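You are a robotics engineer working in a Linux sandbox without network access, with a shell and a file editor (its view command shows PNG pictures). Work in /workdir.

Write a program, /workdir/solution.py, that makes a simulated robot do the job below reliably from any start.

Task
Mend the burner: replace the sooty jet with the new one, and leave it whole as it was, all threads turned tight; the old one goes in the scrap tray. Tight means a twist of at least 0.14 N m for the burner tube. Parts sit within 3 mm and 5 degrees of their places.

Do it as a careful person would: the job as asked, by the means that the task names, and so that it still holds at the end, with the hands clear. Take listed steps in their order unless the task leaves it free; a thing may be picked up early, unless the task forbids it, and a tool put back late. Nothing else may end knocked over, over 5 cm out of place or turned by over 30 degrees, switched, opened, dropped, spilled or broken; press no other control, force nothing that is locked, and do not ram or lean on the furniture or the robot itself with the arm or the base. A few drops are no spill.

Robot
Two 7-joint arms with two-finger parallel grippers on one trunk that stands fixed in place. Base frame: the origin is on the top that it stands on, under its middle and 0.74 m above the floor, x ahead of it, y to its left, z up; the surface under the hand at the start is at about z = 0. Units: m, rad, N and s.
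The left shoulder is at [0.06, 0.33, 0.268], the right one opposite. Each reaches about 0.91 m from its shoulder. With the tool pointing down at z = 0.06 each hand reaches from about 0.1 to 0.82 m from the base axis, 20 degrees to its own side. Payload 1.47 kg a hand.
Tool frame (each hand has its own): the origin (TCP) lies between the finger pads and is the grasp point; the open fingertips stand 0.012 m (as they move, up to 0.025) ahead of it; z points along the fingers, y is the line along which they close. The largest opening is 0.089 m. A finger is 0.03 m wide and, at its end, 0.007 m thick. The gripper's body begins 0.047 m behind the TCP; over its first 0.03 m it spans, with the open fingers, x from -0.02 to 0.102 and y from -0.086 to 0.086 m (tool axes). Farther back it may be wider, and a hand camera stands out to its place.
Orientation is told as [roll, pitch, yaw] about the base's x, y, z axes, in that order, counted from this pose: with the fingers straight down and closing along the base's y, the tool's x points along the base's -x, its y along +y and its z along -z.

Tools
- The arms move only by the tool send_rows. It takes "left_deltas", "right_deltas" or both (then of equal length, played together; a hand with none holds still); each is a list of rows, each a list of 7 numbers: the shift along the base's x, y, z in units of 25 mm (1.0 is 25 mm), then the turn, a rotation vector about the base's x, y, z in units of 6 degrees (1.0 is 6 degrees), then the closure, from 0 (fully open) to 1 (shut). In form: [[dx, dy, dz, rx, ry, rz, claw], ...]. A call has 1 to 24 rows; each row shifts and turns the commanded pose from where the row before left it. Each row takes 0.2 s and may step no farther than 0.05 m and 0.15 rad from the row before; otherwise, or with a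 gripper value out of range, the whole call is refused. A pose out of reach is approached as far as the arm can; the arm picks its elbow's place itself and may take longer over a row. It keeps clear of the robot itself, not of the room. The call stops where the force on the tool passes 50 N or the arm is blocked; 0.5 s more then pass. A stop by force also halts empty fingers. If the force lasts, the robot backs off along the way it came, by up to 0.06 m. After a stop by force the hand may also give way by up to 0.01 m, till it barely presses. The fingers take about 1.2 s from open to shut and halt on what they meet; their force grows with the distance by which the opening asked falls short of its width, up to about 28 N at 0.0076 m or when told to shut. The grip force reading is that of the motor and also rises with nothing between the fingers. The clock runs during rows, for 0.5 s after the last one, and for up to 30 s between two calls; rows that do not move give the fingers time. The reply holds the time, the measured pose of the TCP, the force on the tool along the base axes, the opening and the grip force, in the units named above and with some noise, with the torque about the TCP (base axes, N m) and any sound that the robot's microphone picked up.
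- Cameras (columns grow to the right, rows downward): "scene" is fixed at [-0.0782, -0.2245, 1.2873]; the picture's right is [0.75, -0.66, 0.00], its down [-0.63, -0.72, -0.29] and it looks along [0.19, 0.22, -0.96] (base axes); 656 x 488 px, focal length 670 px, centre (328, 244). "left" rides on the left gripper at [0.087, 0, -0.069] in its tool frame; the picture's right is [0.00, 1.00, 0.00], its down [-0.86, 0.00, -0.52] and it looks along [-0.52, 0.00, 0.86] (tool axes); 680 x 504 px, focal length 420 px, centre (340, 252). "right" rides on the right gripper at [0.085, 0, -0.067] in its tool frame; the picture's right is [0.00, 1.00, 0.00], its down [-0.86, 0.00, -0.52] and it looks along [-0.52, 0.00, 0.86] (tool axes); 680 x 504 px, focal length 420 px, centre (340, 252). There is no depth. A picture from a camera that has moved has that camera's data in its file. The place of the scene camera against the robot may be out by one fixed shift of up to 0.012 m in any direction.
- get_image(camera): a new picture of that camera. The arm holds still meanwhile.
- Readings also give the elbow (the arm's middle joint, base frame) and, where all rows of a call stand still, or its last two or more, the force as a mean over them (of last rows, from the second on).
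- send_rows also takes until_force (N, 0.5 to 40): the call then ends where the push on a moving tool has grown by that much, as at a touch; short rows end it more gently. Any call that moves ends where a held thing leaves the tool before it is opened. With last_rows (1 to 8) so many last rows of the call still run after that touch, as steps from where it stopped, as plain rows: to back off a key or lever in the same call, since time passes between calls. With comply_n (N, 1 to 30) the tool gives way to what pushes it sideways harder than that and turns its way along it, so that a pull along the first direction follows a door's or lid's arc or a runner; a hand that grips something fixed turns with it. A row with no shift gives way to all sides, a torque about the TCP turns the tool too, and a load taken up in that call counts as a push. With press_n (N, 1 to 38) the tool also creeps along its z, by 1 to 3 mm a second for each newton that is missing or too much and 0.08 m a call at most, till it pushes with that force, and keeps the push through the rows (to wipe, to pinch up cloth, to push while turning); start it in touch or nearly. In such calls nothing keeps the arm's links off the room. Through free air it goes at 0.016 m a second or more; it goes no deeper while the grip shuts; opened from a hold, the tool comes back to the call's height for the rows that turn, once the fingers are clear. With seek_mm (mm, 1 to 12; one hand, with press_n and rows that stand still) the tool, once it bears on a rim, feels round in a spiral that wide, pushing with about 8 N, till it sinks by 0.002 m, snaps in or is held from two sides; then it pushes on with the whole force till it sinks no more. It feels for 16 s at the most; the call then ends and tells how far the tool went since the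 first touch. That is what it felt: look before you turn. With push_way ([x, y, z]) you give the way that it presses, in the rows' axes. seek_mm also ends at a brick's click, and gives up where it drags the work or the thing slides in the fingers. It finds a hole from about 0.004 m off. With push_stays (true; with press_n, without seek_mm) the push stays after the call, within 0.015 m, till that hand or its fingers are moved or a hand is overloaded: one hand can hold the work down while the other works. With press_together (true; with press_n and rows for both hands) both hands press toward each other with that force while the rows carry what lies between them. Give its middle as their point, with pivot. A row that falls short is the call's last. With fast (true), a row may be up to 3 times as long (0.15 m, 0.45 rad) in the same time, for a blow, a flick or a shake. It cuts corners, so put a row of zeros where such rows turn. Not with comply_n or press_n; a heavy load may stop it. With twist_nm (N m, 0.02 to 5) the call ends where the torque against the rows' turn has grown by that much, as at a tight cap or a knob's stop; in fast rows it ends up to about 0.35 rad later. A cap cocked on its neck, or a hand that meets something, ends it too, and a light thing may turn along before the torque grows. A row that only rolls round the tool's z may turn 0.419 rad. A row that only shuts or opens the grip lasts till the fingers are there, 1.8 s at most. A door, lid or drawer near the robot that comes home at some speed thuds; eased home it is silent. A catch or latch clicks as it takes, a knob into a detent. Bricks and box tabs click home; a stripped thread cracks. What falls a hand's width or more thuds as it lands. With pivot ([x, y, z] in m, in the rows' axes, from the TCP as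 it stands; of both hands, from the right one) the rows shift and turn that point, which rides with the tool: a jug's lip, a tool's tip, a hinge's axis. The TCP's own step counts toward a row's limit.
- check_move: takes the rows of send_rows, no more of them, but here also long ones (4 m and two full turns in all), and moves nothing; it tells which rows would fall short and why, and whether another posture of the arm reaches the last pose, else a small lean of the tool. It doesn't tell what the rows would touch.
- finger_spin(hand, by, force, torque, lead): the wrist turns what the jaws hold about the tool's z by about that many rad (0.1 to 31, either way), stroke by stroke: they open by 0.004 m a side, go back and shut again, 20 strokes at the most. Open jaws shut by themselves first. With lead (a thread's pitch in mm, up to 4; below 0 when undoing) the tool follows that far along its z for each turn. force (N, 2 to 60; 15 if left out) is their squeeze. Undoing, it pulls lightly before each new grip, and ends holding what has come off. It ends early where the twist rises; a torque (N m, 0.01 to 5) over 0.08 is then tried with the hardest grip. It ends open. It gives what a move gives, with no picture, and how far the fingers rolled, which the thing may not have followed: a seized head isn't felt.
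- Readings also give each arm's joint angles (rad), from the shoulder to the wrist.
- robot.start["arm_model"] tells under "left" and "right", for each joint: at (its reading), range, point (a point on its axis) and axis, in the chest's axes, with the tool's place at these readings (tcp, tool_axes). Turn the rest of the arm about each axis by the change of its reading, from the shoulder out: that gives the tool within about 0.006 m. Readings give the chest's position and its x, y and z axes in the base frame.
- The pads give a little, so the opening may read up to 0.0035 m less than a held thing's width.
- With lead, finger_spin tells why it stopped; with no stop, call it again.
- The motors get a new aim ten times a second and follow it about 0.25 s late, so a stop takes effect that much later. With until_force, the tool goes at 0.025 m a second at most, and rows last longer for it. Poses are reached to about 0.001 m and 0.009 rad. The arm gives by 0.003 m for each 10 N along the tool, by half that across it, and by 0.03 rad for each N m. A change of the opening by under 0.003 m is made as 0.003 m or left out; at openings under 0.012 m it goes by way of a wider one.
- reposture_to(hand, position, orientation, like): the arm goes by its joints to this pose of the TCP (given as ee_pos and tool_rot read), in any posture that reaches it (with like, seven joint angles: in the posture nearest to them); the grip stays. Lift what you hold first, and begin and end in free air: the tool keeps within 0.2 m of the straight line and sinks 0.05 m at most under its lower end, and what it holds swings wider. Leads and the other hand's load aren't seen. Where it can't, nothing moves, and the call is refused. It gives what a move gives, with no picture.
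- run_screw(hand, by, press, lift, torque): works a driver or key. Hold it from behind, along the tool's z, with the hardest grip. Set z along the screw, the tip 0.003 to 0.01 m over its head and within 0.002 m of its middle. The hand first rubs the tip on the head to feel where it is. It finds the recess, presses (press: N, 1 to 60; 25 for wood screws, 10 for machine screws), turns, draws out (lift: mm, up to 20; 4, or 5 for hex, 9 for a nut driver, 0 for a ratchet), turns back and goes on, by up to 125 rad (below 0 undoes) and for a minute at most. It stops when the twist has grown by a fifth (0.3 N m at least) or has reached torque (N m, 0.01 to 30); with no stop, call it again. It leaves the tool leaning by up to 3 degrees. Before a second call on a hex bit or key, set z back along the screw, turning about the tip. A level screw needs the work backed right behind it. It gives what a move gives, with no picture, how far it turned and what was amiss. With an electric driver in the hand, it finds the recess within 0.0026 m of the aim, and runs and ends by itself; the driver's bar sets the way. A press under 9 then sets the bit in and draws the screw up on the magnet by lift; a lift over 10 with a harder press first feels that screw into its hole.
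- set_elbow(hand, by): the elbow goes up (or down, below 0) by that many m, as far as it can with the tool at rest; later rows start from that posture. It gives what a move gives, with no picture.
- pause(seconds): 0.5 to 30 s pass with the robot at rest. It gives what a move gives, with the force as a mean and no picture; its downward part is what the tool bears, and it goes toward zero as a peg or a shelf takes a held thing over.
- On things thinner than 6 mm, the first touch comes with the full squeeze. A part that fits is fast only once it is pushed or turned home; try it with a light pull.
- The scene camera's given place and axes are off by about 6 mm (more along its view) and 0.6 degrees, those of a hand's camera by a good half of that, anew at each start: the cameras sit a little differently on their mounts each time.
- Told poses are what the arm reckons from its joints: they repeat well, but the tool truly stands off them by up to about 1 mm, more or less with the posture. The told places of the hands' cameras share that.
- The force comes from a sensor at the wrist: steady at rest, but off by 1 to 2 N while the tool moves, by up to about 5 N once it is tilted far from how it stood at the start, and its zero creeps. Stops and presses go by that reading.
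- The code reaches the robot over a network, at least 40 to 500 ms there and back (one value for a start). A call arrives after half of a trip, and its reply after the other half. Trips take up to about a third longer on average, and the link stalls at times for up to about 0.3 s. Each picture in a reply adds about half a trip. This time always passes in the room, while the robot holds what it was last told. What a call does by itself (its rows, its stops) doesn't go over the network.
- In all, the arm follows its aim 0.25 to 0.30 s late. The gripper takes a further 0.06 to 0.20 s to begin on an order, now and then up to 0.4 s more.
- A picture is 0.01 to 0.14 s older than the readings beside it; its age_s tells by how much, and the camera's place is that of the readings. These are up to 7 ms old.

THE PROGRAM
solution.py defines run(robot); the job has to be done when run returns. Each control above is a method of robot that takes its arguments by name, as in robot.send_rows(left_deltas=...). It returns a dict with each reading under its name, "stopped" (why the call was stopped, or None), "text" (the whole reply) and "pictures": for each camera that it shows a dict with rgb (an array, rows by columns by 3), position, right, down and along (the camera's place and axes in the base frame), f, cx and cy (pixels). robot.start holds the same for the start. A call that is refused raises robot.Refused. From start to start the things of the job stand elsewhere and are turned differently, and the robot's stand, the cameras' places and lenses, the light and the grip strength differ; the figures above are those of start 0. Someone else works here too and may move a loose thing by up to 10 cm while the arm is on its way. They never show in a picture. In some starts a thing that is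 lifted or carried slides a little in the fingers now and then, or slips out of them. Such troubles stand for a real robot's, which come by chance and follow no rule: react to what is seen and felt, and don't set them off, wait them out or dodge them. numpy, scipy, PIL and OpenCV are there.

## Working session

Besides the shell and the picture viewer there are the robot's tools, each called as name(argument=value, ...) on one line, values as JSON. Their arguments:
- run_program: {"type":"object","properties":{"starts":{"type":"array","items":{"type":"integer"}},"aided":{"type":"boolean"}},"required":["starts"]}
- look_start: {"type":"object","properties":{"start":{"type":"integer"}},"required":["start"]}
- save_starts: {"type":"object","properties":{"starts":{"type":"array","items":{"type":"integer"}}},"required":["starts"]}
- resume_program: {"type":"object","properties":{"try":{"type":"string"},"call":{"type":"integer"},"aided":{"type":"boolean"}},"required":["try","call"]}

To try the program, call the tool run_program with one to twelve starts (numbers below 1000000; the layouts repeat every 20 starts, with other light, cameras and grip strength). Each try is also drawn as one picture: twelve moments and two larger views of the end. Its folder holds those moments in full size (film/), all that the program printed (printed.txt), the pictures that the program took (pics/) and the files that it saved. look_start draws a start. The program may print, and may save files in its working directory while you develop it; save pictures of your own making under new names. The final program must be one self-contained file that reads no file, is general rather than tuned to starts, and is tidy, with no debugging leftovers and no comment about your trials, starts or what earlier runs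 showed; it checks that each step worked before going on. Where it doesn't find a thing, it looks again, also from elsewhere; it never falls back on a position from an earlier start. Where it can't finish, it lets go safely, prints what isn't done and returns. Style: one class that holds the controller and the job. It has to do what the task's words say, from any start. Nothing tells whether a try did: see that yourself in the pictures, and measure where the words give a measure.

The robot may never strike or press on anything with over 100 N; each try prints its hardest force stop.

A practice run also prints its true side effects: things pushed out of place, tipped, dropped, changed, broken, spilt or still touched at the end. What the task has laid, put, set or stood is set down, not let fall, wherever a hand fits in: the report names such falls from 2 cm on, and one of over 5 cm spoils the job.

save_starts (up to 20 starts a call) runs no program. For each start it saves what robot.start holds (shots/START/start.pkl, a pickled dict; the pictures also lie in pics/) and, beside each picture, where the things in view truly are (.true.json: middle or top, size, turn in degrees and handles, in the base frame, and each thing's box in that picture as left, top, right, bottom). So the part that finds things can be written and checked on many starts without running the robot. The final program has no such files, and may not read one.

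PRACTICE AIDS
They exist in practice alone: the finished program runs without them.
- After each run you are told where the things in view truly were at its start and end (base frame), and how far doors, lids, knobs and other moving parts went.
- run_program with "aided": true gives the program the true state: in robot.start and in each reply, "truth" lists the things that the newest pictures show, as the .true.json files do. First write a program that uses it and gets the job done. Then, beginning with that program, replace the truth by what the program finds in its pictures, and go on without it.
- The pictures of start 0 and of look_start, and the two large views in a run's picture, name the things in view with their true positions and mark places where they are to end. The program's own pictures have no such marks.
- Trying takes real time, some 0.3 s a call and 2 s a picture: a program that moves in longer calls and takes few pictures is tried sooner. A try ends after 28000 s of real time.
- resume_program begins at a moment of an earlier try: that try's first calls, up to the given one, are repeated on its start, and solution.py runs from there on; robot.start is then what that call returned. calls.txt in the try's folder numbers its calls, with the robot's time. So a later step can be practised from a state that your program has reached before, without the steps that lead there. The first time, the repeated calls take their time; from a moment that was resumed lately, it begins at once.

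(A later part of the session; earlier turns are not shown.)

```bash
cd /workdir; sed -n 1,480p src/e_job.py
```

```text
# ---------------------------------------------------------------------------------------------
# The robot and its job

# Poses from which the right hand's camera looks over the table, above everything on it.
SURVEY = [(0.30, -0.22, 0.33, -30, 20), (0.30, 0.02, 0.33, -20, 20), (0.26, 0.25, 0.33, -40, 20),
          (0.18, 0.17, 0.33, -110, 20), (0.22, -0.06, 0.33, -110, 20), (0.52, -0.14, 0.33, 180, 15),
          (0.50, 0.03, 0.33, -170, 18), (0.46, 0.19, 0.33, -160, 20)]
PARKED = {"left": (0.25, 0.58, 0.33, -127, 0), "right": (0.33, -0.36, 0.33, 180, 0)}
YAWS = range(0, 360, 30)
LEAST_QUALITY = {"burner": 0.45, "tray": 0.38, "shield": 0.33, "tube": 0.36, "old jet": 0.36, "new jet": 0.36}
TRAY_FLOOR = 0.003
TIGHT_TORQUE = 0.25
TRIES = 12


class Setback(Exception):
    """A step went wrong and may be tried again, once the parts named have been found anew."""

    def __init__(self, what, *parts):
        super().__init__(what)
        self.parts = parts


class BurnerRepair:
    """The right hand does the work and carries the camera; the left one holds the burner down."""

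    def __init__(self, robot):
        self.robot, self.state = robot, robot.start
        self.aim, self.aim_axes = {}, {}
        self.opening = dict.fromkeys(SHOULDERS, FULL_OPENING)
        for hand in SHOULDERS:
            self.sync(hand)
        self.mount, self.grey = np.zeros(6), None
        self.heights = self.room = None
        self.parts = {}
        self.fitted = ["old jet", "tube", "shield"]
        self.held = self.holder = self.grip = self.unloaded = None
        self.vanes, self.screwed_on = None, THREAD_TURN
        self.kept_free = np.zeros((0, 3))
        self.setbacks, self.chance = 0, np.random.default_rng(0)

    # -- Moving ---------------------------------------------------------------------------------

    def sync(self, hand):
        """Take the measured pose of the hand as its commanded one."""
        self.aim[hand], self.aim_axes[hand] = self.measured(hand)

    def measured(self, hand):
        place = np.array(self.state[f"{hand}_ee_pos"])
        axes = Rotation.from_euler("xyz", self.state[f"{hand}_tool_rot"]).as_matrix() @ POINTING_DOWN
        joints = np.degrees(self.state[f"{hand}_joint angles"])
        roll = (joints[4] + joints[6]) * (1 if hand == "left" else -1)
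        about = neutral_yaw(hand, place) + roll
        yaw = about + wrap(bearing(axes[:, 1]) - 90 - about)
        return np.array([*place, yaw, np.degrees(np.arctan2(axes[2, 0], -axes[2, 2]))]), axes

    def row(self, hand, shift=(0, 0, 0), turn=(0, 0, 0)):
        return [*(np.array(shift) / 0.025).tolist(), *(np.array(turn) / 6).tolist(),
                float(1 - self.opening[hand] / FULL_OPENING)]

    def rows_along(self, hand, path):
        rows, place, axes = [], self.aim[hand][:3], self.aim_axes[hand]
        for pose in path:
            turn = Rotation.from_matrix(hand_axes(pose) @ axes.T).as_rotvec(degrees=True)
            rows.append(self.row(hand, pose[:3] - place, turn))
            place, axes = pose[:3], hand_axes(pose)
        return rows

    def send(self, hand, rows, **options):
        """Play the rows and tell whether they all ran. Losing the held part is a setback."""
        self.state = self.robot.send_rows(**{f"{hand}_deltas": rows}, **options)
        if self.held and not self.grips(self.holder, self.held):
            self.sync(hand)
            lost, self.held = self.held, None
            self.parts[lost] = carried(self.aim[self.holder], self.grip)
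            if lost in self.fitted:
                self.fitted.remove(lost)
            raise Setback(f"the {lost} slipped out of the fingers", lost)
        return not self.state["stopped"]

    def grips(self, hand, name):
        least, most = np.array(HANDLING[name]["widths"]) + JET_EXCESS * self.grip[3] / 90 * np.array([0.5, 1])
        return least < self.state[f"{hand}_opening"] < most and "left the tool" not in self.state["text"]

    def follow(self, hand, goals, step=0.04, **options):
        """Go straight from goal to goal, and tell whether the hand has arrived."""
        brisk = not options and not self.held and self.aim[hand][2] > 0.2 and min(goal[2] for goal in goals) > 0.2
        path = interpolate([self.aim[hand], *goals], step, 15 if brisk else 7.5)
        for first in range(0, len(path), 24):
            part = path[first:first + 24]
            ran = self.send(hand, self.rows_along(hand, part), **({"fast": True} if brisk else options))
            self.aim[hand], self.aim_axes[hand] = part[-1], hand_axes(part[-1])
            gap = self.measured(hand)[0] - part[-1]
            if not ran or np.linalg.norm(gap[:3]) > 0.012 or np.abs(gap[3:]).max() > 6:
                self.sync(hand)
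                return False
        return True

    def move(self, hand, *goals, step=0.04):
        """Go through free air from goal to goal, and make up for what the hand is off at the last."""
        if not self.follow(hand, goals, step):
            raise Setback(f"the {hand} hand did not get where it was sent")
        if np.linalg.norm((self.measured(hand)[0] - goals[-1])[:3]) > 0.0009:
            self.sync(hand)
            if goals[-1][2] < 0.22:
                self.follow(hand, goals[-1:])

    def feel(self, hand, goal, force=3.0, step=0.004):
        """Go gently toward the goal until something is touched; returns the distance left."""
        self.follow(hand, [goal], step, until_force=force)
        return np.linalg.norm((goal - self.aim[hand])[:3])

    def roll(self, angle, rate=22.0, **options):
        """Turn the right hand about its own axis, anticlockwise as seen from above."""
        count = int(np.ceil(abs(angle) / rate))
        turn = -self.aim_axes["right"][:, 2] * angle / count
        ran = self.send("right", [self.row("right", turn=turn)] * count, **options)
        self.sync("right")
        return ran

    def press(self, force, seconds=1.0, **options):
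        """Press straight down with the right hand, giving way sideways."""
        options = options or {"comply_n": 2}
        self.send("right", [self.row("right")] * round(seconds / 0.2), press_n=force, push_way=[0, 0, -1], **options)
        self.sync("right")

    def set_opening(self, hand, opening):
        self.opening[hand] = opening
        self.send(hand, [self.row(hand)])

    def release(self, hand, name):
        """Open the fingers just wide enough to clear the part."""
        self.held = None
        self.set_opening(hand, self.open_for(name))
        self.sync(hand)

    def open_for(self, name):
        return HANDLING[name]["opening"] + JET_EXCESS * self.grip[3] / 90

    # -- Keeping clear --------------------------------------------------------------------------

    def gap(self, points, ignore=()):
        """How near the points come to anything that stands on the table."""
        cells = np.clip(np.round((points - ROOM_CORNER) / CELL).astype(int), 0, np.array(self.room.shape) - 1)
        fixed = self.room[tuple(cells.T)] + np.maximum(points[:, 2] - CELL * self.room.shape[2], 0)
        return min([fixed.min()] + [distance_to_part(points, name, pose) for name, pose in self.everything().items()
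                                    if name not in ignore and name != self.held])

    def everything(self):
        return {**self.parts, **{name: seated(name, self.parts["burner"]) for name in self.fitted}}

    def clearance(self, path, opening, ignore=(), loaded=False, hand="right"):
        """How near a hand, and what it holds, comes to the table's things along the path."""
        shape = hand_points(opening)
        points = np.array([shape @ hand_axes(pose).T + pose[:3] for pose in path])
        over_table = points[:, shape[:, 2] < -0.02, 2].min()
        points = [points.reshape(-1, 3)]
        if loaded:
            points.append(np.vstack([piece for pose in path for piece in placed(self.held, carried(pose, self.grip))]))
            over_table = min(over_table, points[1][:, 2].min())
        wrists = np.vstack([wrist_middles(hand, pose) for pose in path])
        return min(over_table, self.gap(np.vstack(points), ignore), self.gap(wrists) - WRIST_RADIUS)

    def route(self, hand, goal):
        """The lowest way up, across and down to the goal that is clear of everything."""
        start, loaded = self.aim[hand], self.holder == hand and self.held is not None
        opening = self.open_for(self.held) if loaded else max(self.opening[hand], 0.028)
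        for height in np.arange(max(min(start[2], goal[2]), 0.05), 0.41, 0.01):
            first, last = (raised(pose, max(height - pose[2], 0)) for pose in (start, goal))
            corners = [first, in_the_open(first), in_the_open(last), last] if abs(last - first)[3:].max() > 20 else [first, last]
            if self.room is None or self.clearance([first, *interpolate(corners, 0.012, 8)], opening, (), loaded, hand) > 0.014:
                break
        return [*corners, goal]

    def travel(self, hand, goal):
        self.move(hand, *self.route(hand, unwound(hand, goal)))

    def in_reach(self, hand, corners):
        path = interpolate([self.aim[hand], *corners], 0.12, 40)[:24]
        return "every row is in reach" in self.robot.check_move(**{f"{hand}_deltas": self.rows_along(hand, path)})["text"]

    def reaches(self, hand, pose, hover=0.0):
        """Whether the hand can come down to the pose from the hover height, and leave it straight up."""
        return self.in_reach(hand, [*self.route(hand, raised(pose, hover)), pose, raised(pose, max(0.25 - pose[2], 0))])

    def rank(self, hand, poses, openings, ignore=(), costs=0.0, least=0.002):
        """The numbers of the poses that are clear, also from above, the best first.

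        After setbacks the ranking is shaken a little, so that other ways get their turn.
        """
        ranked = []
        for index, (opening, cost) in enumerate(np.broadcast(openings, costs + np.zeros(len(poses)))):
            pose = unwound(hand, poses[index])
            twist = abs(pose[3] - neutral_yaw(hand, pose))
            if twist < 168 and self.clearance([pose], opening, ignore, hand=hand) > least:
                room = self.clearance([raised(pose, up) for up in (0, 0.02, 0.05, 0.1)], opening, ignore, hand=hand)
                cost += abs(pose[3] - self.aim[hand][3]) + 4 * max(twist - 130, 0)
                cost += 20000 * max(0.015 - room, 0) + 10000 * crowding(pose) + 40 * self.setbacks * self.chance.random()
                if room > least:
                    ranked.append((cost, index))
        return [index for _, index in sorted(ranked)]

    def choose(self, hand, poses, openings, hover=0.0, ignore=(), costs=0.0, least=0.002):
        """The best of the poses that is clear and in reach."""
        for index in self.rank(hand, poses, openings, ignore, costs, least)[:40]:
            if self.reaches(hand, unwound(hand, poses[index]), hover):
                return unwound(hand, poses[index])
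        return None

    def free_spots(self, radius, count, avoided=()):
        """Bare places near the burner, away from the avoided points, with room for a thing of this radius."""
        ground = GROUND[::2, ::2].reshape(-1, 3)
        taken = [GROUND[self.heights > 0], *avoided] + [
            np.vstack([*placed(name, pose), pose[:3]]) for name, pose in self.everything().items() if name != self.held]
        room = cKDTree(np.vstack(taken)[:, :2]).query(ground[:, :2])[0] - radius
        ground, room = ground[room > 0.012, :2], room[room > 0.012]
        right, left, pole, burner = (np.linalg.norm(ground - place[:2], axis=1) for place in (
            SHOULDERS["right"], SHOULDERS["left"], np.zeros(2), self.parts["burner"]))
        cost = burner + 4 * np.maximum([0.03 - room, 0.27 - right, right - 0.6, 0.27 - left, 0.17 - pole], 0).sum(0)
        spots = []
        for spot in ground[np.argsort(cost)]:
            if len(spots) < count and all(apart(spot, other) > 0.028 for other in spots):
                spots.append(np.append(spot, 0.0))
        return spots

    # -- Looking --------------------------------------------------------------------------------

    def look(self):
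        """A picture from the right hand, its fingers masked."""
        pose, axes = self.measured("right")
        view = make_view(self.robot.get_image(camera="right")["pictures"]["right"], self.mount, (pose[:3], axes))
        view["load"] = placed(self.held, carried(pose, self.grip)) if self.held and self.holder == "right" else []
        fingers = finger_pieces(self.state["right_opening"], margin=0.0005 if self.held else 0.002)
        return blocked(view, [piece @ axes.T + pose[:3] for piece in fingers])

    def unhidden(self, views, name, place):
        """The views without what hides the named part: the held one and those nearer the camera."""
        others = [(other, pose) for other, pose in self.everything().items()
                  if other not in (*self.own(name), self.held, "tray") and apart(pose, place) > RADIUS[other]]
        return [blocked(view, view["load"] + [
            piece for other, pose in others for piece in placed(other, pose)
            if np.linalg.norm(pose[:3] - view["place"]) < np.linalg.norm(place[:3] - view["place"])]) for view in views]

    def look_over_table(self):
        poses = [unwound("right", pose) for pose in SURVEY]
        if abs(poses[-1][3] - self.aim["right"][3]) < abs(poses[0][3] - self.aim["right"][3]):
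            poses.reverse()
        views = []
        for pose in poses:
            if not self.held or self.clearance([pose], FULL_OPENING, loaded=True) > 0.01:
                self.travel("right", pose)
                views.append(self.look())
        return views

    def look_at(self, name, place, count=2):
        """Close pictures of a place, from different sides."""
        views, yaws = [], []
        near = 0.15 if "jet" in name else 0.22
        for _ in range(count):
            poses, costs = [], []
            for yaw, tilt, distance in itertools.product(YAWS, (10, 30), (near, near + 0.07, near + 0.15)):
                pose = aiming(place, distance, yaw, tilt)
                camera = pose[:3] + hand_axes(pose) @ CAMERA
                sight = place[:3] + np.linspace(0.25, 1, 20)[:, None] * (camera - place[:3])
                if (all(abs(wrap(yaw - other)) > 80 for other in yaws) and self.gap(sight, self.own(name)) > 0.004
                        and (not self.held or self.clearance([pose], FULL_OPENING, loaded=True) > 0.015)):
                    poses.append(pose)
                    costs.append(1500 * distance + 3 * tilt)
            pose = self.choose("right", poses, FULL_OPENING, costs=costs, least=0.012)
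            if pose is not None:
                self.travel("right", pose)
                views.append(self.look())
                yaws.append(pose[3])
        return views

    def own(self, name):
        return ("burner", *self.fitted) if name == "burner" or name in self.fitted else (name,)

    def confirm(self, name, views, span=0.008):
        """Check that a part still is about where it was, and note its exact pose."""
        name = self.own(name)[0]
        pose = self.parts[name]
        views = self.unhidden(views, name, pose)
        if name == "burner":
            pose, quality = match_burner(views, pose, self.fitted[-1] if self.fitted else None, span)
        else:
            turns = (-10, 0, 10) if name == "tray" or lies(pose) else (0,)
            pose, quality = match(views, name, [pose + [0, 0, 0, turn, 0] for turn in turns], span)
        self.note("confirm", name, pose, quality, views)
        if quality < LEAST_QUALITY[name] * (0.7 if self.aim["right"][4] < -30 else 1):
            raise Setback(f"the {name} is not where it was", name)
        if name == "shield" and pose[4] == 90:
            pose[3] = vane_bearing(views, pose)
        self.parts[name] = pose

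    def check_grip(self, view):
        """See how the held part sits in the fingers now."""
        pose = self.measured("right")[0]
        axes = hand_axes(pose)
        slides = np.array([[x, 0, z] for x in np.arange(-0.010, 0.0101, 0.001) for z in np.arange(-0.003, 0.0161, 0.001)])
        pieces = placed(self.held, carried(pose, self.grip))
        _, unmoved = best_shift([view], pieces, slides[np.linalg.norm(slides, axis=1) < 0.0015] @ axes.T)
        shift, share = best_shift([view], pieces, slides @ axes.T)
        start = self.grip + ([shift @ axes[:, 0], shift @ axes[:, 2], 0, 0] if share > 1.15 * unmoved else 0)
        grip, quality = fit([view], lambda values: placed(self.held, carried(pose, values)), start, [5e-4, 5e-4, 1, 0])
        self.note("grip", self.held, carried(pose, grip), quality, [view], before=carried(pose, self.grip))
        if quality > 0.25:
            self.grip = grip

    def height_in_seat(self, name, views):
        """How far above its seat in the burner the pictures show a part; infinite if it is not there."""
        pose = seated(name, self.parts["burner"])
        views = self.unhidden(views, "burner", pose)
        shift, _ = best_shift(views, placed(name, pose), np.arange(-0.003, 0.012, 0.0005)[:, None] * UP)
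        found, quality = fit(views, lambda values: placed(name, values), pose + [*shift, 0, 0],
                             [0.0005, 0.0005, 0.002, 0, 0], (3, 2))
        self.note("seat", name, found, quality, views)
        return found[2] - pose[2] if quality > LEAST_QUALITY[name] else np.inf

    def find(self, name):
        """Search for a part that is not where it was thought to be."""
        if name in self.fitted:
            self.fitted.remove(name)
            self.parts[name] = seated(name, self.parts["burner"])
        last = self.parts.pop(name, None) if name in SEAT else self.parts[name]
        on_top = len(self.fitted) == PARTS_BENEATH.get(name)
        if on_top and last is not None and apart(last, self.parts["burner"]) < 0.06 and self.find_on_burner(name):
            return
        for _ in range(3):
            if any(self.recognise(name, rough) for rough in self.likely_poses(name, self.look_over_table())):
                return
        if on_top and self.find_on_burner(name):
            return
        if name not in SEAT:
            self.parts[name] = last
        raise Setback(f"the {name} was not found", name)

    def find_on_burner(self, name):
        """Whether a part has fallen into its seat, or has come to rest on the burner."""
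        self.parts[name] = raised(seated(name, self.parts["burner"]), 0.01)
        views = self.look_at(name, self.parts[name])
        del self.parts[name]
        burner, quality = match_burner(views, self.parts["burner"], name, 0.01)
        if quality > LEAST_QUALITY["burner"]:
            self.parts["burner"] = burner
        if self.height_in_seat(name, views) < (0.0025 if name == "shield" else 0.009):
            self.fitted.append(name)
            return True
        pose, quality = match(views, name, askew_poses(name, self.parts["burner"]), 0.005)
        self.note("askew", name, pose, quality, views)
        if quality > LEAST_QUALITY[name] + 0.1:
            self.parts[name] = foot_down(views, name, pose) if lies(pose) else pose
        return name in self.parts

    def recognise(self, name, rough):
        """Whether a close look shows the part near the rough pose; if so, its pose is noted."""
        self.parts[name] = rough
        views = self.unhidden(self.look_at(name, rough), name, rough)
        if name == "burner":
            pose, quality = match_burner(views, rough, self.fitted[-1] if self.fitted else None, 0.01)
        else:
            floor = TRAY_FLOOR if name != "tray" and self.in_tray(rough) else 0.0
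            pose, quality = match(views, name, rest_poses(name, rough, floor), 0.008)
        if name == "new jet":
            self.note("brass", name, pose, brass_share(views, self.grey, pose))
            quality *= brass_share(views, self.grey, pose) > 0.35
        self.note("find", name, pose, quality, views)
        if quality > LEAST_QUALITY[name]:
            self.parts[name] = foot_down(views, name, pose) if name in SEAT else pose
        elif name in SEAT:
            del self.parts[name]
        return quality > LEAST_QUALITY[name]

    def in_tray(self, pose):
        return "tray" in self.parts and np.abs((pose - self.parts["tray"])[:3] @ part_axes(self.parts["tray"])).max() < 0.038

    def coloured_places(self, name, views, height):
        radius = min(1.5 * RADIUS[name], 0.042)
        score = blob_map(views, [colour_mask(view, self.grey, name) for view in views], height, radius)
        if self.heights is not None:
            score *= self.heights < 0.06
        self.note("peaks", name, [(p, score[tuple(np.round((p - ROOM_CORNER)[:2] / CELL).astype(int))]) for p in peaks(score, 4, 0.1)])
        return peaks(score, 3, max(0.15, 0.7 * score.max()))

    def likely_poses(self, name, views):
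        """Rough poses at which the part may be, the best first."""
        if name == "new jet":
            return [rest_poses(name, place)[0] for place in self.coloured_places(name, views, 0.006)]
        if name == "burner":
            found = [match_burner(views, standing(name, place), self.fitted[-1] if self.fitted else None, 0.03)
                     for place in self.coloured_places(name, views, 0.04)]
        else:
            if name == "tray":
                starts = [(place, 0.0, 0.012) for place in self.coloured_places(name, views, 0.01)]
            else:
                starts = [(place, 0.0, HALF_LENGTH[name]) for place in self.new_things(views)]
                starts.append((self.parts["tray"], TRAY_FLOOR, 0.032))
            found = [match(self.unhidden(views, name, place), name, rest_poses(name, place, floor), span)
                     for place, floor, span in starts]
        self.note("likely", name, found)
        return [pose for pose, _ in sorted(found, key=lambda entry: -entry[1])[:3]]

    def new_things(self, views):
        """Places where something unknown stands on what was bare table."""
        new = (carve_heights(views, self.grey) > 0) & ~ndimage.binary_dilation(self.heights > 0)
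        new &= ~footprints(self.everything())
        labels, count = ndimage.label(ndimage.binary_dilation(new, iterations=2))
        islands = [GROUND[new & (labels == label)] for label in range(1, count + 1)]
        return [island.mean(0) for island in sorted(islands, key=len, reverse=True)[:6]]

    # -- Handling -------------------------------------------------------------------------------

    def pick(self, name, ways, hand="right", least=0.002):
        """Grip a part in the best of the ways (see grasp_pose); False if none of them is possible."""
        part, hover = self.everything()[name], HANDLING[name]["depth"] + 0.022
        grasp = self.choose(hand, [grasp_pose(name, part, *way) for way in ways],
                            [opening_for(name, part, way[0]) for way in ways], hover, self.own(name),
                            costs=4.0 * lies(part) * np.arange(len(ways)), least=least)
        if grasp is None:
            return False
        self.opening[hand] = opening_for(name, part, grasp[3])
        self.travel(hand, raised(grasp, hover))
        if hand == "right":
            self.confirm(name, [self.look()])
            now = self.everything()[name]
            turn = wrap(now[3] - part[3]) if lies(part) else 0.0
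            offset = Rotation.from_euler("z", turn, degrees=True).apply(grasp[:3] - part[:3])
            grasp = np.array([*(now[:3] + offset), grasp[3] + turn, grasp[4]])
            part = now
        self.close_on(name, part, grasp, hand)
        return True

    def close_on(self, name, part, grasp, hand="right"):
        """Go down round a part and shut the fingers on it."""
        self.move(hand, raised(grasp, HANDLING[name]["depth"] + 0.008))
        left = self.feel(hand, grasp, step=0.005)
        if left > 0.003:
            raise Setback(f"the fingers met something on the way down to the {name}", self.own(name)[0])
        if left > 0:
            self.move(hand, raised(self.aim[hand], 0.001))
        self.unloaded = self.state[f"{hand}_wrist_force"][2]
        self.set_opening(hand, 0.0)
        self.grip = grip_of(name, self.measured(hand)[0], part)
        if not self.grips(hand, name):
            self.release(hand, name)
            raise Setback(f"the fingers missed the {name}", self.own(name)[0])
        self.held, self.holder = name, hand

    def set_down(self, placements):
        """Set the held part down in the best of the (spot, yaw, tilt) ways, and let go of it."""
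        name, hand = self.held, self.holder
        poses = [self.resting(*placement) for placement in placements]
        goal = self.choose(hand, poses, self.open_for(name), 0.025, costs=8.0 * np.arange(len(poses)))
        if goal is None:
            raise Setback(f"there is no room to set the {name} down")
        self.travel(hand, raised(goal, 0.025))
        if self.feel(hand, raised(goal, -0.006), force=2.5, step=0.003) == 0:
            raise Setback(f"the {name} did not meet the table")
        self.parts[name] = settled(name, carried(self.aim[hand], self.grip))
        self.release(hand, name)
        self.move(hand, raised(self.aim[hand], HANDLING[name]["depth"] + 0.022))
        if hand == "right":
            self.confirm(name, [self.look()], span=0.014)

    def resting(self, spot, yaw, tilt):
        """The hand's pose in which the held part, or else a fingertip, just touches the table at the spot."""
        pose = holding(self.grip, spot, yaw, tilt)
        tips = np.vstack(finger_pieces(2 * RADIUS[self.held])) @ hand_axes(pose).T + pose[:3]
        return raised(pose, -np.vstack([*placed(self.held, carried(pose, self.grip)), tips])[:, 2].min())

    def take_to_stand(self, name):
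        """Grip a part such that the right hand can hold it upright, first laying it anew if need be."""
        for _ in range(4):
            heading, pitch = self.parts[name][3:]
            if not self.held and pitch > -45:
                self.pick(name, [(yaw, 0) for yaw in YAWS] if pitch > 45 else [(heading, 45), (heading, 55)])
            if self.held and self.holder == "right" and 38 < self.grip[2] < 110:
                return
```

```bash
cd /workdir; sed -n 480,990p src/e_job.py
```

```text
                return
            self.lay_anew(name)
        raise Setback(f"the {name} cannot be taken", name)

    def ways_to_lift(self, name):
        """The ways to grip a loose part if it need not be stood up, the best first."""
        part = self.parts[name]
        if lies(part):
            tilts = (0, -15, 15, 30)
            along = [(part[3] + turn, tilt, shift) for shift in (0, 0.01, -0.01) for tilt in tilts for turn in (0, 180)]
            return along + [(part[3] + turn, tilt) for tilt in tilts for turn in (90, -90) if "jet" in name]
        return [(yaw, tilt) for tilt in (0, 15, -15) for yaw in YAWS]

    def lay_anew(self, name):
        """Lay a part where, and pointing as, the slanted right hand can take it."""
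        pitch = self.parts[name][4]
        ways = self.ways_to_lift(name) if pitch > -45 else [(yaw, -30) for yaw in YAWS]
        if not self.held and not self.pick(name, ways, least=-0.006):
            self.park("right")
            if not self.pick(name, ways, "left", least=-0.006):
                raise Setback(f"neither hand gets at the {name}", name)
        hand = self.holder
        if hand == "left":
            self.park("left")
        self.set_down([self.place_to_lay(min(wrap(self.grip[2] - 90 * (pitch > 45), 180), 55))])
        if hand == "left":
            self.park("left")
            self.confirm(name, self.look_at(name, self.parts[name], 1), span=0.014)

    def place_to_lay(self, tilt):
        """A (spot, yaw, tilt) at which the held part can be set down such that the right hand can take it up."""
        name, hand = self.held, self.holder
        placements = [(spot, yaw, tilt) for spot in self.free_spots(HALF_LENGTH[name] + 0.008, 90) for yaw in YAWS]
        poses = [unwound(hand, self.resting(*placement)) for placement in placements]
        parts = [settled(name, carried(pose, self.grip)) for pose in poses]
        grasps = [unwound("right", grasp_pose(name, part, part[3], 45 * lies(part))) for part in parts]
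        costs = [0.3 * index + 3 * max(abs(grasp[3] - neutral_yaw("right", grasp)) - 80, 0)
                 for index, grasp in enumerate(grasps)]
        for index in self.rank("right", grasps, HANDLING[name]["opening"], costs=costs, least=0.005)[:60]:
            if (self.choose(hand, [poses[index]], self.open_for(name), 0.025, least=0.007) is not None
                    and self.reaches("right", grasps[index])):
                return placements[index]
        raise Setback(f"there is no room to lay the {name} anew")

    def stand_aside(self):
        """Stand the held part on a free spot near the burner, turning it as little as may be."""
        yaws = self.aim["right"][3] + np.array([0, 25, -25, 50, -50, 90, -90, 135, -135, 180])
        spots = self.free_spots(RADIUS[self.held], 16, [self.kept_free])
        self.set_down([(spot, yaw, self.grip[2] - 90) for spot in spots for yaw in yaws])

    def clear_away(self, name):
        """See to it that a part that has come off the burner is out of the way."""
        if not self.held and distance_to_part(self.kept_free, name, self.parts[name]) < 0.003:
            self.take_to_stand(name)
        if self.held:
            self.stand_aside()

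    def let_go(self):
        """Lower the held part until it rests on something, and open the hand."""
        hand, name = self.holder, self.held
        lowest = np.vstack(placed(name, carried(self.aim[hand], self.grip)))[:, 2].min()
        self.feel(hand, raised(self.aim[hand], -lowest - 0.002))
        if name not in self.fitted:
            self.parts[name] = carried(self.aim[hand], self.grip)
        self.release(hand, name)
        self.move(hand, raised(self.aim[hand], HANDLING[name]["depth"] + 0.022))

    def withdraw_left(self):
        """Open the left hand, back it off along its fingers and park it."""
        if self.held and self.holder == "left":
            self.let_go()
        if self.aim["left"][4] < -35:
            self.set_opening("left", FULL_OPENING)
            self.sync("left")
            back = max(0.15 - self.aim["left"][2], 0) / -self.aim_axes["left"][2, 2]
            self.move("left", self.aim["left"] - [*(back * self.aim_axes["left"][:, 2]), 0, 0])
        if apart(self.aim["left"], PARKED["left"]) > 0.02:
            self.park("left")

    def take_from_above(self, name):
        """Grip a standing shield or tube with an upright hand, standing it up first if it has fallen."""
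        while not self.held or abs(self.grip[2] - 90) > 15:
            if self.held:
                self.stand_aside()
            self.take_to_stand(name)

    def line_up(self, yaws, hover):
        """Hold the part upright over its seat in the burner; returns the hand's pose at the seat."""
        name = self.held

        def seat(yaw):
            return holding(self.grip, seated(name, self.parts["burner"]), yaw, self.grip[2] - 90)

        goal = self.choose("right", [seat(yaw) for yaw in yaws], HANDLING[name]["opening"], hover,
                           self.own("burner"), least=-0.005)
        if goal is None:
            raise Setback(f"the {name} cannot be brought over the burner")
        self.travel("right", raised(goal, hover))
        view, before = self.look(), self.parts["burner"]
        self.check_grip(view)
        view["load"] = placed(name, carried(self.aim["right"], self.grip))
        self.confirm("burner", [view])
        if abs(goal[4]) > 20 and apart(before, self.parts["burner"]) < 0.003:
            self.parts["burner"] = before
        self.move("right", raised(seat(goal[3]), hover))
        return seat(goal[3])

    def regroup(self):
        """Bring the right hand to an easy pose beside the burner, from which other ways are open."""
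        place = self.parts["burner"][:3] + [-0.03, -0.1, 0.24]
        self.travel("right", np.array([*place, neutral_yaw("right", place), 0]))

    def park(self, hand):
        self.travel(hand, np.array(PARKED[hand], float))

    # -- The steps of the job -------------------------------------------------------------------

    def survey(self):
        """Find the burner, true up the camera, map the table, and find the tray and the new jet."""
        self.room = self.heights = None
        self.opening["right"] = FULL_OPENING
        for hand in SHOULDERS:
            self.move(hand, raised(self.aim[hand], max(0.34 - self.aim[hand][2], 0)))
        self.park("left")
        views = self.look_over_table()
        self.grey, mount = table_colour(views), mount_from_fingertips(views)
        for view in views:
            correct_view(view, mount)
        found = [calibrate(views, place, mount) for place in self.coloured_places("burner", views, 0.04)]
        burner, mount, quality = max(found, key=lambda entry: entry[2], default=(None, None, 0))
        self.note("survey", "burner", burner, quality, views)
        if quality < LEAST_QUALITY["burner"]:
            raise Setback("the burner was not found")
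        self.parts = {"burner": burner}
        self.map_table(views, mount)
        close = self.look_at("burner", raised(burner, 0.05))
        views += close
        self.parts["burner"], mount, quality = calibrate(views, burner, mount)
        self.note("calibrated", "burner", self.parts["burner"], quality, views)
        if quality < LEAST_QUALITY["burner"]:
            raise Setback("the burner has moved")
        self.map_table(views, mount)
        self.vanes = vane_bearing(close, seated("shield", self.parts["burner"]))
        for name in ("tray", "new jet"):
            poses = self.likely_poses(name, views)
            if not poses:
                raise Setback(f"the {name} was not found")
            self.parts[name] = poses[0]
        self.map_table(views, mount)

    def look_at_new_jet(self):
        if not self.recognise("new jet", self.parts["new jet"]):
            self.find("new jet")
        self.keep_room_free()

    def map_table(self, views, mount):
        """Work out how far each point over the table is from anything but the parts of the job."""
        self.mount = mount
        for view in views:
            correct_view(view, mount)
        self.heights = carve_heights(views, self.grey)
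        self.heights[footprints(self.parts)] = 0
        add_robot_stand(self.heights)
        solid = self.heights[..., None] > CELL * np.arange(LEVELS + 12)
        solid[:, np.flatnonzero((self.heights == 0).any(0))[-1]:] = False
        self.room = np.where(solid, CELL / 2 - ndimage.distance_transform_edt(solid, CELL),
                             ndimage.distance_transform_edt(~solid, CELL) - CELL / 2)

    def keep_room_free(self):
        """Note where the hands will have to be low later on, so that nothing is left there."""
        burner, jet, tray = (self.parts[name] for name in ("burner", "new jet", "tray"))
        inserting = [holding([-0.009, 0.022], seated("new jet", burner), yaw, -45) for yaw in (95, 115, 135)]
        hands = [(max(inserting, key=lambda pose: self.clearance([pose], 0.028, self.own("burner"))), 0.028),
                 (grasp_pose("new jet", jet, jet[3], 45), 0.028), (np.array([*tray[:2], 0.04, 90, 0]), 0.028),
                 (self.holding_down(85), FULL_OPENING)]
        points = np.vstack([hand_points(opening) @ hand_axes(pose).T + pose[:3] for pose, opening in hands])
        self.kept_free = np.vstack([points[points[:, 2] < 0.115], *placed("burner", burner)])

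    def holding_down(self, side, short=0.0):
        """The left hand's pose round the burner's body, coming from that side, or this far short of it."""
        middle = self.parts["burner"][:3] + 0.008 * toward(side) + 0.002 * UP
        return unwound("left", holding([0.015, 0.017 + short], middle, side + 180, -42))

    def take_off_shield(self):
        if "shield" in self.fitted:
            if not self.pick("shield", [(yaw, 0) for yaw in YAWS]):
                raise Setback("the hand does not get at the shield")
            self.fitted.remove("shield")
        self.clear_away("shield")

    def roll_range(self):
        """The least and greatest yaw between which the hand can turn over the tube."""
        grasp = grasp_pose("tube", seated("tube", self.parts["burner"]), 0, 0)
        yaws = neutral_yaw("right", grasp) + np.arange(-132, 133, 12)
        clear = [self.clearance([grasp + [0, 0, 0, yaw, 0]], HANDLING["tube"]["opening"], self.own("burner")) > 0.004
                 for yaw in yaws]
        labels, count = ndimage.label(clear)
        if not count:
            raise Setback("the hand does not get at the tube")
        return yaws[labels == np.bincount(labels)[1:].argmax() + 1][[0, -1]]

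    def regrip_tube(self, yaw):
        """Take a new grip on the tube in the burner, at the start of a stroke."""
        self.release("right", "tube")
        self.roll(yaw - self.aim["right"][3])
        self.confirm("burner", [self.look()], span=0.004)
        self.move("right", grasp_pose("tube", seated("tube", self.parts["burner"]), yaw, 0))
        self.unloaded = self.state["right_wrist_force"][2]
        self.set_opening("right", 0.0)
        self.held = "tube"

    def loosen(self, yaw):
        """Turn the tube anticlockwise to this yaw; where it is stiff, press hard enough to keep the burner still."""
        for _ in range(12):
            if self.aim["right"][3] > yaw - 3 or self.roll(yaw - self.aim["right"][3], press_n=10, comply_n=2, twist_nm=0.3):
                return
            self.roll(min(yaw + 5 - self.aim["right"][3], 25), rate=5, press_n=20, comply_n=2)

    def lifts_free(self):
        """Whether the tube comes up alone, by what the wrist bears more than with an empty hand."""
        start = self.aim["right"]
        for height in (0.006, 0.016):
            self.follow("right", [raised(start, height)], step=0.003)
            self.state = self.robot.pause(seconds=0.5)
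            self.note("weight", None, None, self.unloaded - self.state["right_wrist_force"][2])
            if self.unloaded - self.state["right_wrist_force"][2] > 5.5:
                self.follow("right", [start], step=0.002)
                return False
        return True

    def take_off_tube(self):
        if "tube" in self.fitted:
            low, high = self.roll_range()
            if self.held:
                self.regrip_tube(low)
            elif not self.pick("tube", [(low, 0)]):
                raise Setback("the hand does not get at the tube")
            for _ in range(int(2 * THREAD_TURN / (high - low + 1)) + 2):
                self.press(10)
                before = self.aim["right"][3]
                self.loosen(high)
                self.screwed_on -= self.aim["right"][3] - before
                self.press(1)
                if self.screwed_on < -30 and self.lifts_free():
                    break
                self.regrip_tube(low)
            else:
                raise Setback("the tube does not come off")
            self.grip = grip_of("tube", self.aim["right"], raised(seated("tube", self.parts["burner"]), 0.020))
            self.fitted.remove("tube")
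        self.clear_away("tube")

    def get_over_old_jet(self):
        """Bring the right hand over the jet; returns the side from which the left one is to come, and the grip."""
        name = "old jet"

        def cost(side):
            room = self.clearance([self.holding_down(side)], FULL_OPENING, self.own(name), hand="left")
            return abs(side - 85) + 5000 * max(0.012 - room, 0) + 20 * self.setbacks * self.chance.random()

        for side in sorted(range(55, 126, 10), key=cost):
            grasps = [grasp_pose(name, seated(name, self.parts["burner"]), side + turn, -12) for turn in (0, 15, 30)]
            grasp = self.choose("right", grasps, HANDLING[name]["opening"], 0.08, self.own(name), least=-0.005)
            if grasp is not None:
                self.travel("right", raised(grasp, 0.08))
                if self.in_reach("left", [*self.route("left", self.holding_down(side, 0.16)), self.holding_down(side)]):
                    return side, grasp
        raise Setback("the hands do not get at the old jet")

    def pull_old_jet(self):
        """Draw the jet out of its socket while the left hand holds the burner down."""
        name = "old jet"
        self.opening.update(right=HANDLING[name]["opening"], left=FULL_OPENING)
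        side, grasp = self.get_over_old_jet()
        self.travel("left", self.holding_down(side, 0.16))
        self.move("left", self.holding_down(side, 0.07))
        self.confirm("burner", [self.look()])
        self.move("left", self.holding_down(side, 0.045))
        if self.feel("left", self.holding_down(side), force=4, step=0.005) > 0.004:
            raise Setback("the left hand met something on its way to the burner", "burner")
        self.set_opening("left", 0.0)
        if not 0.070 < self.state["left_opening"] < 0.083:
            raise Setback("the left hand missed the burner", "burner")
        self.move("right", raised(grasp, 0.04))
        self.confirm("burner", [self.look()], span=0.005)
        jet = seated(name, self.parts["burner"])
        self.close_on(name, jet, grasp_pose(name, jet, *grasp[3:]))
        self.move("right", raised(self.aim["right"], 0.03), step=0.004)
        self.fitted.remove(name)
        self.withdraw_left()

    def scrap_old_jet(self):
        name = "old jet"
        if name in self.fitted:
            if self.held:
                self.release("right", name)
            self.pull_old_jet()
        elif not self.held:
            if self.in_tray(self.parts[name]):
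                return
            if not self.pick(name, self.ways_to_lift(name)):
                self.lay_anew(name)
                raise Setback("the old jet had to be laid anew")

        tray = self.parts["tray"]
        poses = [raised(self.resting(tray, yaw, tilt), TRAY_FLOOR) for tilt in (0, -12, 15, -24, 30, 45) for yaw in YAWS]
        goal = self.choose("right", poses, self.open_for(name), 0.04, ("tray",), [3 * abs(pose[4]) for pose in poses])
        if goal is None:
            raise Setback("the hand does not get at the tray")
        self.travel("right", raised(goal, 0.04))
        self.confirm("tray", [self.look()], span=0.012)
        goal[:2] += (self.parts["tray"] - tray)[:2]
        self.move("right", raised(goal, 0.02))
        self.feel("right", raised(goal, -0.005), force=2.5, step=0.003)
        self.release("right", name)
        self.move("right", raised(self.aim["right"], 0.06))
        self.parts[name], quality = match([self.look()], name, rest_poses(name, self.parts["tray"], TRAY_FLOOR), 0.03)
        self.note("in tray", name, self.parts[name], quality)
        if quality < LEAST_QUALITY[name] or not self.in_tray(self.parts[name]):
            raise Setback("the old jet is not seen in the tray", name)

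    def start_new_jet(self):
        """Stand the new jet in the mouth of the socket."""
        name = "new jet"
        self.take_to_stand(name)
        seat = self.line_up(range(0, 360, 15), hover=0.026)
        self.feel("right", seat, step=0.002)
        self.press(7)
        if self.aim["right"][2] - seat[2] > 0.0075:
            self.press(8, seek_mm=4)
        self.press(1)
        if self.aim["right"][2] - seat[2] > 0.0085:
            raise Setback("the new jet did not find its socket")
        self.release("right", name)
        self.move("right", raised(self.aim["right"], 0.04))
        del self.parts[name]
        self.fitted.append(name)

    def fit_new_jet(self):
        """Press the jet home, with the pads across the way in which the arm gives, so that it stays straight."""
        name = "new jet"
        if name not in self.fitted:
            self.start_new_jet()
        hover, opening = 0.045, HANDLING[name]["opening"]
        jet, turns = seated(name, self.parts["burner"]), np.arange(-165, 166, 15)
        grasp = self.choose("right", [grasp_pose(name, jet, neutral_yaw("right", jet) + turn, 0) for turn in turns],
                            opening, hover, self.own(name), costs=12.0 * abs(abs(turns) - 90))
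        if grasp is None:
            raise Setback("the hand does not get at the new jet")
        self.opening["right"] = opening
        self.travel("right", raised(grasp, hover))
        height = self.seen_height(name)
        if height > 0.011:
            raise Setback("the new jet does not stand in its socket", name)
        jet = raised(seated(name, self.parts["burner"]), height)
        self.close_on(name, jet, grasp_pose(name, jet, grasp[3], 0))
        for force in (13, 17, 22, 28):
            self.press(force, 1.6)
            if "snap" in self.state["text"]:
                break
        self.press(1)
        self.release("right", name)
        self.move("right", raised(grasp, hover))
        if self.seen_height(name) > 0.011:
            raise Setback("the new jet does not stand in its socket", name)
        if self.felt_height(name) > 0.002:
            raise Setback("the new jet is not home")

    def felt_height(self, name):
        """How far above its seat a part is, by a touch of the shut fingers on its top."""
        top = SEAT[name] + HALF_LENGTH[name] + fingertip_reach(0)
        touch = np.array([*self.parts["burner"][:2], top, *self.aim["right"][3:]])
        self.set_opening("right", 0.0)
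        self.move("right", raised(touch, 0.012))
        self.feel("right", raised(touch, -0.002), force=2.5, step=0.002)
        height = self.aim["right"][2] - top
        self.note("felt", None, None, height * 1000)
        self.move("right", raised(touch, 0.025))
        return height

    def seen_height(self, name):
        """How far above its seat a picture from where the hand is shows a part."""
        view = self.look()
        self.confirm("burner", [view])
        return self.height_in_seat(name, [view])

    def screw_on_tube(self):
        low, high = self.roll_range()
        if "tube" not in self.fitted:
            self.take_from_above("tube")
            seat = self.line_up([high, high - 60, high - 120], hover=0.050)
            self.move("right", raised(seat, 0.03))
            self.feel("right", seat, step=0.003)
            self.press(10)
            if self.aim["right"][2] - seat[2] > 0.008:
                self.press(10, seek_mm=4)
            del self.parts["tube"]
            self.fitted.append("tube")
            self.screwed_on = 0.0
        elif not self.held and not self.pick("tube", [(high, 0)]):
            raise Setback("the hand does not get at the tube")
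        self.press(10)
        for _ in range(int(3 * THREAD_TURN / (high - low + 1)) + 24):
            before, easy = self.aim["right"][3], THREAD_TURN - 110 - self.screwed_on
            if before - low < 5:
                self.press(1, 0.6)
                self.regrip_tube(high)
                self.press(10)
                continue
            angle, rate = (easy, 18) if easy > 20 else (110, 5)
            free = self.roll(-min(angle, before - low), rate, press_n=10, comply_n=2, twist_nm=0.08)
            tight = not free and self.tighten(low - 25)
            self.screwed_on = min(self.screwed_on + before - self.aim["right"][3], THREAD_TURN)
            if tight:
                break
        self.press(1)
        self.release("right", "tube")
        self.move("right", raised(self.aim["right"], 0.05))
        if not tight or self.seen_height("tube") > 0.0028 or self.screwed_on < THREAD_TURN - 400:
            self.take_off_tube()
            raise Setback("the tube did not go home on its thread")

    def tighten(self, limit):
        """Turn on in small steps while reading the twist; tells whether the tube is tight."""
        torques = [0.0]
        while len(torques) < 14 and self.aim["right"][3] > limit:
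            self.roll(-3, press_n=10, comply_n=2)
            torques.append(self.state["right_ft_torque"][2])
            if torques[-1] >= TIGHT_TORQUE and torques[-2] >= 0.15:
                self.note("torques", torques)
                return True
        self.note("torques", torques)
        return len(torques) == 14 and min(torques[-4:]) >= 0.18

    def put_shield_back(self):
        name = "shield"
        if name in self.fitted:
            return
        self.take_from_above(name)
        yaw = self.aim["right"][3] + wrap(self.vanes - self.parts[name][3], 120)
        seat = self.line_up([yaw, yaw + 120, yaw - 120], hover=0.105)
        self.move("right", raised(seat, 0.098))
        self.feel("right", raised(seat, -0.004), step=0.005)
        self.press(4)
        if self.aim["right"][2] - seat[2] > 0.003:
            self.press(8, seek_mm=5)
        self.press(1)
        self.release("right", name)
        self.move("right", raised(self.aim["right"], 0.07))
        del self.parts[name]
        self.fitted.append(name)
        if self.seen_height(name) > 0.0025:
            raise Setback("the shield is not home", name)

    # -- The job --------------------------------------------------------------------------------

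    def attempt(self, step):
        """Do a step; after a setback, find again what is missing and take the step up where it stands."""
        missing = []
        for self.setbacks in range(TRIES):
            try:
                if self.setbacks:
                    self.withdraw_left()
                if self.setbacks and not missing and self.held not in self.fitted and self.parts:
                    self.regroup()
                while missing:
                    self.find(missing[-1])
                    missing.pop()
                step()
                return True
            except (Setback, self.robot.Refused) as setback:
                print(f"Setback: {setback}.")
                missing += [name for name in getattr(setback, "parts", ()) if name not in missing]
        return False

    def leave(self):
        """Put down what is still held, and take both hands away."""
        moves = [self.withdraw_left,
                 lambda: self.held and self.held not in self.fitted and self.stand_aside(),
                 lambda: self.held and self.let_go(),
                 lambda: self.move("right", raised(self.aim["right"], 0.33 - self.aim["right"][2]))]
        for move in moves:
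            with contextlib.suppress(Setback, self.robot.Refused):
                move()

    def run(self):
        steps = [("look over the table", self.survey),
                 ("see how the new jet lies", self.look_at_new_jet),
                 ("take the wind shield off", self.take_off_shield),
                 ("unscrew the burner tube", self.take_off_tube),
                 ("put the sooty jet in the scrap tray", self.scrap_old_jet),
                 ("fit the new jet", self.fit_new_jet),
                 ("screw the burner tube on tight", self.screw_on_tube),
                 ("put the wind shield back", self.put_shield_back)]
        while steps and self.attempt(steps[0][1]):
            steps.pop(0)
        self.leave()
        print("Not done: " + "; ".join(what for what, _ in steps) + "." if steps else "The burner is mended.")


def run(robot):
    BurnerRepair(robot).run()
```

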